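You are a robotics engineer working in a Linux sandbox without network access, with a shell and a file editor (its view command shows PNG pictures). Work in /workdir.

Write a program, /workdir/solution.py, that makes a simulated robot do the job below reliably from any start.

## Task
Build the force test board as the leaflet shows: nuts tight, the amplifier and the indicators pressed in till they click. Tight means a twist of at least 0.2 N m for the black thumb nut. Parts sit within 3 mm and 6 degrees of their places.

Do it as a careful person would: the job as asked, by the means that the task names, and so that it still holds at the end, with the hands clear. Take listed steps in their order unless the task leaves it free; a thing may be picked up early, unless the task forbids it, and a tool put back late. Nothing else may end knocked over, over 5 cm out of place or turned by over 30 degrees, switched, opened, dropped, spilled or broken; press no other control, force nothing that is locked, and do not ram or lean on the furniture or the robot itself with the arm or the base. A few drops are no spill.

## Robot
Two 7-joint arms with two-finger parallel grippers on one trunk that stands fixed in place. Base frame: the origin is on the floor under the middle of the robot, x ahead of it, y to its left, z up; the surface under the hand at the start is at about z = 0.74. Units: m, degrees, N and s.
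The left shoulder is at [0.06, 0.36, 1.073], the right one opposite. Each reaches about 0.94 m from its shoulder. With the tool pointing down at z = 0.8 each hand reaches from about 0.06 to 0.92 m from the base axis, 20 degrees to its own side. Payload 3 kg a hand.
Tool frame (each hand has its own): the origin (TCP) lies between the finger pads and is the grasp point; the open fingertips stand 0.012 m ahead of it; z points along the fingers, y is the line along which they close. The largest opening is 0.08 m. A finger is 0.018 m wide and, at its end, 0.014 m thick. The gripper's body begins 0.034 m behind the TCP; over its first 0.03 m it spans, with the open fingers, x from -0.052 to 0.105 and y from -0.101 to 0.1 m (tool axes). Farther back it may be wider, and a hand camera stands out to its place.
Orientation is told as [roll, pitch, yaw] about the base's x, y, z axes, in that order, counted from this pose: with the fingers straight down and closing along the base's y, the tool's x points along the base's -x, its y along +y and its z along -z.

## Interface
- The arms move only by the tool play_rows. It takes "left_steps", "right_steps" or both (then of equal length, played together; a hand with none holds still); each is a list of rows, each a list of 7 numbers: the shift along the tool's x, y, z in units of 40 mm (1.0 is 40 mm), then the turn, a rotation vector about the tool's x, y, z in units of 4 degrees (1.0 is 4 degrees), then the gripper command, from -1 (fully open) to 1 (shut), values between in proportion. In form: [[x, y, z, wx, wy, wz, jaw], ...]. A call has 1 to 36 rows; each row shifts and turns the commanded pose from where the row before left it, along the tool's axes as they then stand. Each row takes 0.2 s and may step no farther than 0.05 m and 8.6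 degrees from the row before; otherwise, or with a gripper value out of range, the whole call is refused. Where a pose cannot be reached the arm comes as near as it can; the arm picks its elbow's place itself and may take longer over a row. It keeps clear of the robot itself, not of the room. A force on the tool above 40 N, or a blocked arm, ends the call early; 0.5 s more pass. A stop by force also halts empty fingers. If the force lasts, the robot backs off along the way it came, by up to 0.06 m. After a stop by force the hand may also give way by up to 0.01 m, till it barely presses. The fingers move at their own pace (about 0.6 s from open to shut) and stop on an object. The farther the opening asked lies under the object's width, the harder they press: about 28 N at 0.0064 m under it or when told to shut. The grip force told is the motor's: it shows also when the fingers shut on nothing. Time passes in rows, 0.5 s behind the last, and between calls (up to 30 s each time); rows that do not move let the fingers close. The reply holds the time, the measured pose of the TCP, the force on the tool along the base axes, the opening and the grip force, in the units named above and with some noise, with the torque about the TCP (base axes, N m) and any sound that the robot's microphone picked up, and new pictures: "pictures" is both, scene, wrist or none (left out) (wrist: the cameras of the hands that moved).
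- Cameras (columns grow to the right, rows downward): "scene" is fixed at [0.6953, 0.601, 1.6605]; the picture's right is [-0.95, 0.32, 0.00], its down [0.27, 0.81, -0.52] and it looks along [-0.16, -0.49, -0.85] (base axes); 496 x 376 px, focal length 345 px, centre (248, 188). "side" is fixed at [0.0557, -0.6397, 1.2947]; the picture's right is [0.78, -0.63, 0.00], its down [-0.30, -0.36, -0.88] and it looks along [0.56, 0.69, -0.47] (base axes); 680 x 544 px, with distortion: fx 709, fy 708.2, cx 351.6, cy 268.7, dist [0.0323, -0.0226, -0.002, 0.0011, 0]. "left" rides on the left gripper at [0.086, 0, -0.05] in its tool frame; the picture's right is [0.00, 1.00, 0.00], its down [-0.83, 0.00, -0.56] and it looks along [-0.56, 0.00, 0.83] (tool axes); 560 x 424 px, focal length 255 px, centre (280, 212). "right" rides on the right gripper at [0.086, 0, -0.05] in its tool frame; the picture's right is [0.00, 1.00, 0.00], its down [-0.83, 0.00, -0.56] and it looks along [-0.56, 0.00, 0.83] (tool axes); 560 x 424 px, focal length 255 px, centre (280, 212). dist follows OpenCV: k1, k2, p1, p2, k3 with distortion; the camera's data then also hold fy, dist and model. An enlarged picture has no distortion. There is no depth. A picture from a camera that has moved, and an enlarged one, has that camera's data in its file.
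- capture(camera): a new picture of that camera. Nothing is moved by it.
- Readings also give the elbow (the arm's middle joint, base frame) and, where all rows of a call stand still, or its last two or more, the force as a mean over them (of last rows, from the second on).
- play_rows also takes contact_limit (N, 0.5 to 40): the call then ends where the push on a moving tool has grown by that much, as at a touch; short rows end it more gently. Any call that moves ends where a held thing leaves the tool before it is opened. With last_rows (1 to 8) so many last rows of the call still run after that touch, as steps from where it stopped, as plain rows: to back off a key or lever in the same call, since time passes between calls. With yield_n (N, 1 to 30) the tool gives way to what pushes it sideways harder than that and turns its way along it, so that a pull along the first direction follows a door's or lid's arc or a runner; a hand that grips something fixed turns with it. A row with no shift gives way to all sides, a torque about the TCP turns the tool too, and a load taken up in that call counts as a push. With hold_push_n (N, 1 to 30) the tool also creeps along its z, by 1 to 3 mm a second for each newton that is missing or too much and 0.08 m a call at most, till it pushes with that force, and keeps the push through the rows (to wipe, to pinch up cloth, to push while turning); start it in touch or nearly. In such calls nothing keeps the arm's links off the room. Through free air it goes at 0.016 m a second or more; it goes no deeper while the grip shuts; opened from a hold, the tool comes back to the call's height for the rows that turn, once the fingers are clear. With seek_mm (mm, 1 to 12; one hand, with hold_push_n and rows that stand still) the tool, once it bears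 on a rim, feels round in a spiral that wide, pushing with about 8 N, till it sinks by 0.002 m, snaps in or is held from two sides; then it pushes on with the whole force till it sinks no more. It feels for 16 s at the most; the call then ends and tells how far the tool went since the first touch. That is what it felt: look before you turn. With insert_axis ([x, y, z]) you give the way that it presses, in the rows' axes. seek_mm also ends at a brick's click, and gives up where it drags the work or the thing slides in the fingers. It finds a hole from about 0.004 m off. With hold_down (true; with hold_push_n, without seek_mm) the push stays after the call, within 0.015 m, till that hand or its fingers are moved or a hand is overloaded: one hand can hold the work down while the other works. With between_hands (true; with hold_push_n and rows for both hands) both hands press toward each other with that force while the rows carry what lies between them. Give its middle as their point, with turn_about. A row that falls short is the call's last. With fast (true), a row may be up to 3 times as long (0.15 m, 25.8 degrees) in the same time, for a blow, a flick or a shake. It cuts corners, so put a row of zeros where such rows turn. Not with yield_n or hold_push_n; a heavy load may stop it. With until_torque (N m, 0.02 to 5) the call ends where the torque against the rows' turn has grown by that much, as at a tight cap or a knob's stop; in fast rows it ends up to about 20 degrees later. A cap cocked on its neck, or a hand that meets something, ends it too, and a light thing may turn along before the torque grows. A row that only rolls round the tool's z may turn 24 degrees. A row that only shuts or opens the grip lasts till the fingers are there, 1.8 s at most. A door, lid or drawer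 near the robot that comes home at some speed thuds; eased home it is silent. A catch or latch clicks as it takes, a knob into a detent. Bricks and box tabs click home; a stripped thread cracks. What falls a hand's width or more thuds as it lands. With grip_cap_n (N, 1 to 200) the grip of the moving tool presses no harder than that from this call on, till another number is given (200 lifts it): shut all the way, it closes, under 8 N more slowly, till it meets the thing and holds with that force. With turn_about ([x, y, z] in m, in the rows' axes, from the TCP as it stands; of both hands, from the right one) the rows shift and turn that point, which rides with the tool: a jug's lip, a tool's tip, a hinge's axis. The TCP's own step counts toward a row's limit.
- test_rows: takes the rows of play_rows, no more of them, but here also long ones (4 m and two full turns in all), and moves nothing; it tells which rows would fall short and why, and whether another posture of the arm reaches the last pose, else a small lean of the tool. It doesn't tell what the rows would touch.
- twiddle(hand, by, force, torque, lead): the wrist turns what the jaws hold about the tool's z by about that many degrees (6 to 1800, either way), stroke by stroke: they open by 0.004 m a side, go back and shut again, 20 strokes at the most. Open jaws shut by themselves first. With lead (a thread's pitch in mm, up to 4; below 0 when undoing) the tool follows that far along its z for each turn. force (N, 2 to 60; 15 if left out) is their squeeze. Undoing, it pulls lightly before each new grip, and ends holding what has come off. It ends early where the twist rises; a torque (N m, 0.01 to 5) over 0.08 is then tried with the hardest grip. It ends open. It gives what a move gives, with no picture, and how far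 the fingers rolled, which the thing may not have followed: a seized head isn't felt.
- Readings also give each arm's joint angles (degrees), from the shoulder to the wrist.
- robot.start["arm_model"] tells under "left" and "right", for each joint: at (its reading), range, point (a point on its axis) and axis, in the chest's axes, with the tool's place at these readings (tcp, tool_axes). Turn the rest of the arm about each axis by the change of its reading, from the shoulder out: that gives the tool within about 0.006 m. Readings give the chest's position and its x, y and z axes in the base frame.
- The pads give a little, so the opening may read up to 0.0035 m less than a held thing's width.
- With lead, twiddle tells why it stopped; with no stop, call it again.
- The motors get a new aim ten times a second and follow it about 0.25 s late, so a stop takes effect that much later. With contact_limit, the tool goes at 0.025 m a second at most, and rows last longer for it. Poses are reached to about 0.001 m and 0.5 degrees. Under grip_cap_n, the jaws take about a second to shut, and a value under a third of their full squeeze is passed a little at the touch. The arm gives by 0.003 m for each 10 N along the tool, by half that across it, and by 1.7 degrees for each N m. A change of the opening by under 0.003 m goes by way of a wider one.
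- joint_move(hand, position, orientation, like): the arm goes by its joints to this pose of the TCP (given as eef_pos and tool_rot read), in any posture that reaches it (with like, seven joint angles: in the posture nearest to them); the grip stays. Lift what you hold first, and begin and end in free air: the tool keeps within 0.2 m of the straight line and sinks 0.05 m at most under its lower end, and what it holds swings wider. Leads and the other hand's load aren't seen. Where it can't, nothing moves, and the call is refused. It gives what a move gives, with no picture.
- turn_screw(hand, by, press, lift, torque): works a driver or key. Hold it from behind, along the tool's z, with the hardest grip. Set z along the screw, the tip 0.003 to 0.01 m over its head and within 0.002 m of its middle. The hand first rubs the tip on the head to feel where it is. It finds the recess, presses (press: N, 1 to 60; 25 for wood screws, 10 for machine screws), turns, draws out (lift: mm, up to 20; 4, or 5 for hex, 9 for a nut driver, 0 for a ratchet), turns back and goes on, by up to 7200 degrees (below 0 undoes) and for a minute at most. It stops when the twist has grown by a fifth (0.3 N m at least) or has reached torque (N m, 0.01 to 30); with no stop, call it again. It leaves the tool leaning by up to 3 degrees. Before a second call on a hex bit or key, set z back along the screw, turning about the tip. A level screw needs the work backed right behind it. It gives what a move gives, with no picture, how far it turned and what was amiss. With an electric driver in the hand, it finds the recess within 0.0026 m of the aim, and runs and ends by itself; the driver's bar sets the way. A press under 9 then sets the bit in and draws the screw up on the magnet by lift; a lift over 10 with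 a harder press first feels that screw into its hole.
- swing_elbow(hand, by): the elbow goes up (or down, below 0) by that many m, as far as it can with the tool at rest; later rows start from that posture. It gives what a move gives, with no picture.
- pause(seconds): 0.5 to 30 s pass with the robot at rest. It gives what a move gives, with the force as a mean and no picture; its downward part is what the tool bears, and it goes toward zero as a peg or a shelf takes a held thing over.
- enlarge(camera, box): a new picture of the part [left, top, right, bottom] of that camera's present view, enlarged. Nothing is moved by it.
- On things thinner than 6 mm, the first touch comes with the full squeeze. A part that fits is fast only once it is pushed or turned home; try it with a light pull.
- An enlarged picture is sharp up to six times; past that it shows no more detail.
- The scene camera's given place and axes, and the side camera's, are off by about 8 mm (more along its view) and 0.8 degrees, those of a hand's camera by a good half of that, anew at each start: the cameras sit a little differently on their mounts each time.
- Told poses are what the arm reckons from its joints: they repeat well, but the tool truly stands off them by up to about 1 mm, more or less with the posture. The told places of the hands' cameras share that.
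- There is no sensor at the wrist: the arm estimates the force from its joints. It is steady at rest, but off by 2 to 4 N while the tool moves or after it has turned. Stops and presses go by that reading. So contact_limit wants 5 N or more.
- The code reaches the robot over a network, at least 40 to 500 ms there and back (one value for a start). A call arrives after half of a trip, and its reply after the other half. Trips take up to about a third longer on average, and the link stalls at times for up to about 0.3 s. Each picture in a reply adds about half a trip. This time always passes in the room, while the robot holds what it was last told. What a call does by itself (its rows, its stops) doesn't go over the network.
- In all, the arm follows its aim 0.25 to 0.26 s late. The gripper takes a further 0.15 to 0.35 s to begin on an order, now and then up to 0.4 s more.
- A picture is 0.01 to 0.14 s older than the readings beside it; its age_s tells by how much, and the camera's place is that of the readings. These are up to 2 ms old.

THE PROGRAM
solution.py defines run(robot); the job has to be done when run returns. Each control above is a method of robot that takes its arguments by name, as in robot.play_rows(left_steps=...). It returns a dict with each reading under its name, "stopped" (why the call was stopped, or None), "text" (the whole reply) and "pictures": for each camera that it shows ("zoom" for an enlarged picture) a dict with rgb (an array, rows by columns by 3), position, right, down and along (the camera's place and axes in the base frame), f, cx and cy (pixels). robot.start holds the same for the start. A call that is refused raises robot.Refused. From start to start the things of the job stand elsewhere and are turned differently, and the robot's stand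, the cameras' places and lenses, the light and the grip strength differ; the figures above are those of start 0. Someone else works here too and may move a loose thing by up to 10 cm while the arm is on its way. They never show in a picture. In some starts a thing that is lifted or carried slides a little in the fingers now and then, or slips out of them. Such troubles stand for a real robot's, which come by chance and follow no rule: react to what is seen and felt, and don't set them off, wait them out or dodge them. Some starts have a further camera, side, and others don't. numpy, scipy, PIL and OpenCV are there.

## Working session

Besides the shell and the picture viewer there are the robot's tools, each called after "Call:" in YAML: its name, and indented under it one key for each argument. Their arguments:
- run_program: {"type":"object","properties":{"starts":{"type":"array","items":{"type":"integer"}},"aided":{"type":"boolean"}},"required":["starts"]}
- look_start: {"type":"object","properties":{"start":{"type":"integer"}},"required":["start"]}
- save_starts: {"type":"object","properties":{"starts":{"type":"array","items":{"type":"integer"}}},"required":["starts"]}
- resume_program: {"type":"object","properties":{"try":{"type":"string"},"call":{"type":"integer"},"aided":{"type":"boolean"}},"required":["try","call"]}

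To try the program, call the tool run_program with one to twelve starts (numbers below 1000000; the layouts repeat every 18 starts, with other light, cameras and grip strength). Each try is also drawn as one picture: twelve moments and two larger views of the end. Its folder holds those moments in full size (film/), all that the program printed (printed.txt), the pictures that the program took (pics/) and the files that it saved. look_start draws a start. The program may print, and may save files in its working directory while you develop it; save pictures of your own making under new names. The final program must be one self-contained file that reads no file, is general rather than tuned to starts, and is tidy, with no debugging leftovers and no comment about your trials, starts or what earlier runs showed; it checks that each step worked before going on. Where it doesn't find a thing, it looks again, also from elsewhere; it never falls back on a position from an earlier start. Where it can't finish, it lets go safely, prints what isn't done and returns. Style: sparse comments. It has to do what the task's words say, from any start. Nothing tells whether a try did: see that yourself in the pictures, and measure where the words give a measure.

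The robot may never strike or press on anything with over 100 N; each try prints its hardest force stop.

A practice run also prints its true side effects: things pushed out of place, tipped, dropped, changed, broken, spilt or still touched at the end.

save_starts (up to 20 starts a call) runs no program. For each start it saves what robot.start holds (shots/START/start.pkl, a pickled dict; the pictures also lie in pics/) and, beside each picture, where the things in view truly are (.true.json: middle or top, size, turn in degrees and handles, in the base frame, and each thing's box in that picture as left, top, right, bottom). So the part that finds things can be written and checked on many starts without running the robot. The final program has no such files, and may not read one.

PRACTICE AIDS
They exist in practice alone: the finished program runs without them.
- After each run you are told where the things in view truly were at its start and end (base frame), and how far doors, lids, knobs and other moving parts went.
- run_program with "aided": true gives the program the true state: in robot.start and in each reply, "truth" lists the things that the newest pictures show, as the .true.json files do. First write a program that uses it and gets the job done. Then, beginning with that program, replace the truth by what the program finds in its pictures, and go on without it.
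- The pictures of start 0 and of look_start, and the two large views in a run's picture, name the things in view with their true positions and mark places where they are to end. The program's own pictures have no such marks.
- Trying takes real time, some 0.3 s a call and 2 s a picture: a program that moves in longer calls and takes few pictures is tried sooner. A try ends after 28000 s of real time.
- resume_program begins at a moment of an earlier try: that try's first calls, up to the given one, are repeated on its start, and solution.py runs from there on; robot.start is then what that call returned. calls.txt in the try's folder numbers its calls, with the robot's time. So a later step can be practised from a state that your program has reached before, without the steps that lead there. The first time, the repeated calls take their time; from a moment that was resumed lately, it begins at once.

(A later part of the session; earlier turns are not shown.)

View /workdir/start0/pics/000_scene.png

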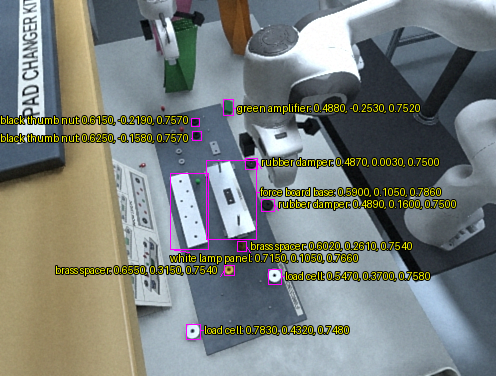

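```bash
cd /workdir && sed -n 1,60p dev/ex6.py; cat dev/t_cal.py dev/t_sur.py; grep -h -i -E "twiddle|nut t|ind t|ind push|amp " runs/009_start16/log.txt | cut -c1-420 | head -24
```

```text
def run(robot):
    T=robot.start; arms=[Arm(robot,'left'),Arm(robot,'right')]; D=[]
    B=np.array(truth(T,'force board base')[0]['centre']); B[2]=0
    def rec(tag,A,v,**k):
        D.append(dict(tag=tag,side=A.side,n=len(D),pose=tuple(A.pose),width=A.width,**k)); pickle.dump(D,open('D.pkl','wb'))
        dbg(tag,A.side,'t',A.reply['time'],A.reply['stopped'],A.pose.p,(A.pose.p-A.aim.p)*1e3); return v
    def st(tag,A): dbg(tag,'t',A.reply['time'],A.pose.p,'F',A.force,'w',A.width,extra(A.reply))
    park=lambda A:Pose(vec(0.36,A.sign*0.50,1.10),tool_axes(0))
    def framed(A,G,pts):
        l=(G@Pose(CAMERA_AT,CAMERA_AXES.T)).inverse().map(pts); px=PICTURE_SIZE/2+A.focal*l[:,:2]/l[:,2:]
        return (px>15).all() and (px<[545,282]).all()
    def spots(A,pts,dist,yaws,pitches):
        c=np.mean(pts,0)
        for yaw,pitch in itertools.product(yaws,pitches):
            R=tool_axes(yaw,pitch)
            for u,v in itertools.product((0,-.25,.25,-.5,.5),(-.15,-.4,.1)):
                ray=R@unit(vec(u,v,1)@CAMERA_AXES); G=Pose(c-dist*ray-R@CAMERA_AT,R)
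                if G.p[2]>0.9 and G.p[0]<B[0]+.17 and G.p[1]>B[1]-.36 and framed(A,G,pts) and A.reaches(G,0.96): yield G,ray,u*u+(v+.15)**2
    arms[1].move(park(arms[1]))
    for A in arms:
        for dy in (0.38,0.23,0.08):
            G=Pose(B+[0.0,A.sign*dy,1.04 if A.sign<0 and dy>.3 else 1.0],tool_axes(0,4))
            while not A.reaches(G,0.96): G=G.shifted(0.01*unit((A.shoulder-G.p)*[1,1,0]))
            A.move(G); rec('survey',A,A.look())
        pts=np.array([B+[x,y,0.77] for x in(0.097,0.153) for y in(-0.12,0.12)])
        C=list(spots(A,pts,0.27,range(-90,91,15),range(-25,46,10)))
        got=[min(C,key=lambda c:c[2]+np.sum((c[0].R-tool_axes(0,10))**2))]
        def far(a,b): return np.radians(angle(a.axis,b.axis))**2*3+np.sum((a.R-b.R)**2)/2*0.5
        while len(got)<5: got.append(max(C,key=lambda c:min(far(c[0],g[0]) for g in got)-c[2]))
        got.sort(key=lambda c:lean_and_yaw(c[0].R)[1]); V=[]
        for G,_,_ in got:
            A.move(G); V.append(rec('cal',A,A.zoom(pts,0.006))); dbg('   ',lean_and_yaw(G.R)[1],angle(G.axis,-UP))
        A.mount,P,res=calibrate(V,Pose(B+[.125,0,.766],np.eye(3))); dbg('CAL',A.mount,P.p-B,res)
        A.set_opening(0.02); A.move(Pose(B+[-0.1,A.sign*0.05,0.95],tool_axes(0))); rec('fingers',A,A.zoom(A.pose.p,0.03)); A.set_opening(0.08)
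        pts=np.array([B+[x,y,z] for x,z in((-0.04,.76),(0.04,.76),(0,.823)) for y in(-0.125,0.125)])
        C=list(spots(A,pts,0.27,range(-60,61,15),range(-5,26,10)))
        for w in(vec(-.3,.4,-1),vec(-.3,-.4,-1),vec(-.8,0,-1)):
            G=min(C,key=lambda c:angle(c[1],w)+.1*abs(lean_and_yaw(c[0].R)[1]))[0]; A.move(G); rec('base',A,A.zoom(pts,0.004))
        mine=[o for o in truth(T) if o['name'] not in('force board base','white lamp panel') and (o['centre'][1]>0.5*B[1]+0.0)==(A.sign>0)]
        mine.sort(key=lambda o:-A.sign*o['centre'][1])
        for k,o in enumerate(mine):
            if o['tilt']==0 and 'ampl' not in o['name'] and 'nut' not in o['name'] and k%4: continue
            p=np.array(o['centre']); r=0.036 if 'ampl' in o['name'] else 0.028
            C=list(spots(A,np.array([p+r*w for w in spokes(6)]),0.22,range(-90,91,30),(-15,0,15,30))); got=[]
            for j in range(3):
                got.append(min(C,key=lambda c:abs(angle(c[1],-UP)-35)*.7+.1*abs(lean_and_yaw(c[0].R)[1])+sum(max(0,50-angle(c[1],g[1])) for g in got)))
                A.move(got[-1][0]); rec('part',A,A.zoom(p,r),o=o)
        A.move(A.aim.at_height(1.05),park(A))
    o=truth(T,'green amplifier')[0]
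    if o['tilt']==0 and o['centre'][1]>B[1]-.38:
        A=arms[1]; p=np.array(o['centre']); R=tool_axes(wrap(o['yaw']*2)/2); A.set_opening(0.05)
        A.move(Pose(vec(p[0],p[1],1.0),R),Pose(p+[0,0,0.05],R)); rec('pre',A,A.zoom(p,0.036),o=o)
        A.move(Pose(p+[0,0,0.011],R),contact_limit=10); A.grip(0); st('grip',A); A.move(A.aim.at_height(0.9))
        L=arms[0]; A.move(Pose(B+[-0.1,-0.05,0.95],tool_axes(0))); rec('hand',A,A.zoom(A.pose.p,0.036))
        L.move(Pose(B+[-0.1,0.22,0.9],tool_axes(-90,-25))); rec('other',L,L.zoom(A.pose.p,0.036)); L.move(park(L))
        A.move(Pose(B+[0,0,0.9],tool_axes(90)),Pose(B+[0,0,0.805],tool_axes(90))); rec('hand',A,A.zoom(A.pose.p-[0,0,0.015],0.04))
        h=truth(A.robot.capture(camera='right'),'green amplifier')[0]; dbg(h); D.append(dict(tag='x')); d=(np.array(h['centre'])-B)*[1,1,0]
        A.move(A.aim.shifted(-d)); A.move(A.aim.at_height(0.775),contact_limit=6); st('amp down',A)
        if A.pose.p[2]>0.791: A.hold(2,hold_push_n=8,seek_mm=3); st('seek',A)
        for f in (5,10,15,20,28):
import sys,time; sys.path.insert(0,'/workdir/dev')
from data import *
S=lib(); np.set_printoptions(precision=2,suppress=True,linewidth=200)
from S import *
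out={}; ims=[]; data=[]
for r in R10:
    D=loadrun(r); s=int(r[-2:]); B=trueB(s)
    for side in('left','right'):
        sv=[d for d in D if d['side']==side and d['tag']=='survey']
        first=[find_panel(mk(S,d,np.zeros(6)),0.77) for d in sv]
        V=[mk(S,d,np.zeros(6)) for d in D if d['side']==side and d['tag']=='cal']
        P=[f for f in first if f][0]
        m,P2=calibrate(V,P,mk(S,sv[0]))
        V=[mk(S,d,m) for d in D if d['side']==side and d['tag']=='base']
        b=fit(BASE_SHAPE,V,[P2@Pose(vec(-0.125,0,-0.006),np.eye(3))],stiffness(10,(0.05,0.05,3)),fine=0.6)[0]
        print(s,side,[int(bool(f)) for f in first],'d',(m[:3]-mounts(r)[side][:3])*1e3,np.degrees(m[3:]-mounts(r)[side][3:]),'panel',(P2.p-[B[0]+.125,B[1],.766])*1e3,'%.2f'%heading(P2.R[:,0]),'base',(b.pose.p-[B[0],B[1],.760])*1e3,'%.2f s%.2f'%(heading(b.pose.R[:,0]),b.score))
        out[s,side]=m; data+=[([v],b.pose) for v in V[:2]]
pickle.dump(out,open('/workdir/tmp/mounts.pkl','wb'))
import sys,time; sys.path.insert(0,'/workdir/dev')
from data import *
S=lib(); from S import *
np.set_printoptions(precision=1,suppress=True,linewidth=200)
M=pickle.load(open('/workdir/tmp/mounts.pkl','rb')); ims=[]
for r in R10[int(sys.argv[1]):int(sys.argv[2])]:
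    s=int(r[-2:]); D=loadrun(r); B=trueB(s); B[2]=.7605; tray=Pose(B,np.eye(3)); t=time.time()
    V=[mk(S,d,M[s,d['side']]) for d in D if d['tag']=='survey']
    L=find_leaflet([V[i] for i in(1,2,4,5)],tray); print(s,'leaflet',(L.p-B)*1e3,'%.1f'%heading(L.R[:,0]))
    tall=tall_things(V,tray); print(' tall',len(tall),'%.1fs'%(time.time()-t))
    G=Terrain.table(tray).plus([tray.map(x) for x in TRAY_SOLIDS+BASE_SOLIDS]+leaflet_solids(L)+[(tray@PANEL_REST).map(PANEL_SHAPE.points)])
    P=find_parts(V,G,L); print(' parts',len(P),'%.1fs'%(time.time()-t))
    T=[o for o in true(s) if 'base' not in o['name'] and 'panel' not in o['name']]; used=set(); out=[]
    for o in T:
        c=[k for k,p in enumerate(P) if p.kind.name in o['name'] and norm(p.pose.p-o['centre'])<.015]
        if not c: print('  MISSED',o['name'],(np.array(o['centre'])-B)*1e3,o['tilt']); continue
        p=P[c[0]]; used.add(c[0]); tl=angle(p.pose.axis,UP); tl=min(tl,180-tl) if p.kind.flips else tl
        out.append('%s %.2f e%.0f t%d/%d'%(p.kind.name.split()[-1][:3],p.score,norm(p.pose.p-o['centre'])*1e3,o['tilt'],tl))
    print('  ',' | '.join(out)); print('   false:',' | '.join('%s %.2f %s'%(p.kind.name.split()[-1][:3],p.score,np.int32((p.pose.p-B)*1e3)) for k,p in enumerate(P) if k not in used))
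    for v in (V[1],V[4]):
        im=v.rgb[:,:,::-1].copy(); im[tint_mask(v,'black'),2]=255; im[own_fingers(v),0]=255; im[large_patches(v,tint_mask(v,'any')),0]=255; ims.append(im)
cv2.imwrite('/workdir/tmp/m.png',mont(ims,3,1))
amp down t 22.3 [0.5892, 0.1075, 0.7849] F [1.0, -0.7, -0.3] w 0.0373 stopped in row 1 (right hand): the force on the tool changed by as much as was asked; the commanded pose now lies on the row's line, as far along as the tool got ["stopped in row 1 (right hand): the force on the tool changed by as much as was asked; the commanded pose now lies on the row's line, as far along as the tool got"]
amp push 5 t 23.9 [0.5892, 0.1073, 0.7849] F [-1.5, -3.3, 5.5] w 0.0373 None []
amp push 10 t 26.5 [0.5892, 0.1073, 0.7848] F [-2.7, -4.3, 9.6] w 0.0373 None []
amp push 15 t 29.1 [0.5894, 0.1077, 0.7818] F [-4.3, -2.6, 13.9] w 0.0374 None []
amp push 20 t 31.7 [0.5895, 0.1077, 0.7801] F [-7.1, -5.2, 21.0] w 0.0373 None []
amp push 28 t 34.2 [0.5897, 0.1079, 0.78] F [-9.6, -8.2, 27.2] w 0.0373 None []
grip white lamp panel t 166.7 [0.715, 0.1049, 0.7683] F [2.4, -0.3, 0.5] w 0.055 None []
  held {'name': 'white lamp panel', 'centre': [0.59, 0.105, 0.837], 'size': [0.24, 0.055, 0.008], 'yaw': -90.0, 'tilt': 0, 'foot_top_z': [0.833, 0.841]} [0.5904, 0.1048, 0.8395]
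  held {'name': 'white lamp panel', 'centre': [0.591, 0.105, 0.801], 'size': [0.24, 0.055, 0.008], 'yaw': -90.0, 'tilt': 0, 'foot_top_z': [0.797, 0.805]} [0.5909, 0.1044, 0.803]
[{'name': 'rubber damper', 'centre': [0.59, 0.01, 0.767], 'size': [0.038, 0.038, 0.01], 'yaw': 90.0, 'tilt': 0, 'foot_top_z': [0.762, 0.772]}, {'name': 'load cell', 'centre': [0.59, 0.01, 0.78], 'size': [0.034, 0.034, 0.016], 'yaw': -84.0, 'tilt': 0, 'foot_top_z': [0.772, 0.788]}, {'name': 'brass spacer', 'centre': [0.59, 0.01, 0.792], 'size': [0.024, 0.024, 0.009], 'yaw': 37.0, 'tilt': 0, 'foot_top_z': [0.788, 0.797
grip black thumb nut t 187.0 [0.5424, -0.3236, 0.7541] F [1.0, -0.9, 3.2] w 0.0266 None []
nut t 195.6 [0.5893, 0.0106, 0.8266] F [1.6, -0.1, 2.5] w 0.0265 stopped in row 1 (right hand): the force on the tool changed by as much as was asked; the commanded pose now lies on the row's line, as far along as the tool got ["stopped in row 1 (right hand): the force on the tool changed by as much as was asked; the commanded pose now lies on the row's line, as far along as the tool got"]
twiddle t 261.7 [0.5894, 0.0104, 0.8224] F [1.2, 1.9, 0.9] w 0.0418 None ['fingers rolled: 990.0', 'strokes: 7']
twiddle t 325.0 [0.5898, 0.0102, 0.8185] F [0.8, 0.8, 1.7] w 0.0415 None ['fingers rolled: 900.0', 'strokes: 6']
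twiddle t 386.4 [0.5884, 0.01, 0.8194] F [0.3, 1.6, 0.3] w 0.0415 the twist at the wrist rose to the torque asked for ['fingers rolled: 631.0', 'strokes: 6', 'stopped: the twist at the wrist rose to the torque asked for']
twiddle t 456.3 [0.5882, 0.0098, 0.8219] F [1.1, 0.4, 0.1] w 0.0414 None ['fingers rolled: 980.0', 'strokes: 6']
twiddle t 528.3 [0.5885, 0.0083, 0.8214] F [1.2, 2.9, 0.1] w 0.0413 None ['fingers rolled: 900.0', 'strokes: 6']
grip black thumb nut t 540.2 [0.5181, 0.0184, 0.764] F [0.0, -1.0, 2.1] w 0.0265 None []
nut t 546.5 [0.5906, 0.2007, 0.836] F [-1.2, 0.3, 0.5] w 0.0265 stopped in row 1 (right hand): the force on the tool changed by as much as was asked; the commanded pose now lies on the row's line, as far along as the tool got ["stopped in row 1 (right hand): the force on the tool changed by as much as was asked; the commanded pose now lies on the row's line, as far along as the tool got"]
twiddle t 611.9 [0.5899, 0.1994, 0.8326] F [-1.6, -0.2, 0.3] w 0.042 None ['fingers rolled: 960.0', 'strokes: 6']
twiddle t 677.8 [0.5893, 0.1994, 0.8286] F [-2.4, -0.2, 0.2] w 0.041 None ['fingers rolled: 900.0', 'strokes: 6']
twiddle t 743.5 [0.589, 0.2001, 0.8274] F [-1.7, 0.9, 1.0] w 0.0413 None ['fingers rolled: 900.0', 'strokes: 6']
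twiddle t 808.0 [0.5892, 0.2002, 0.8254] F [-1.7, 0.8, 0.7] w 0.0414 None ['fingers rolled: 900.0', 'strokes: 6']
twiddle t 874.3 [0.5894, 0.1992, 0.8251] F [-1.7, -0.4, 1.5] w 0.0415 None ['fingers rolled: 900.0', 'strokes: 6']
```

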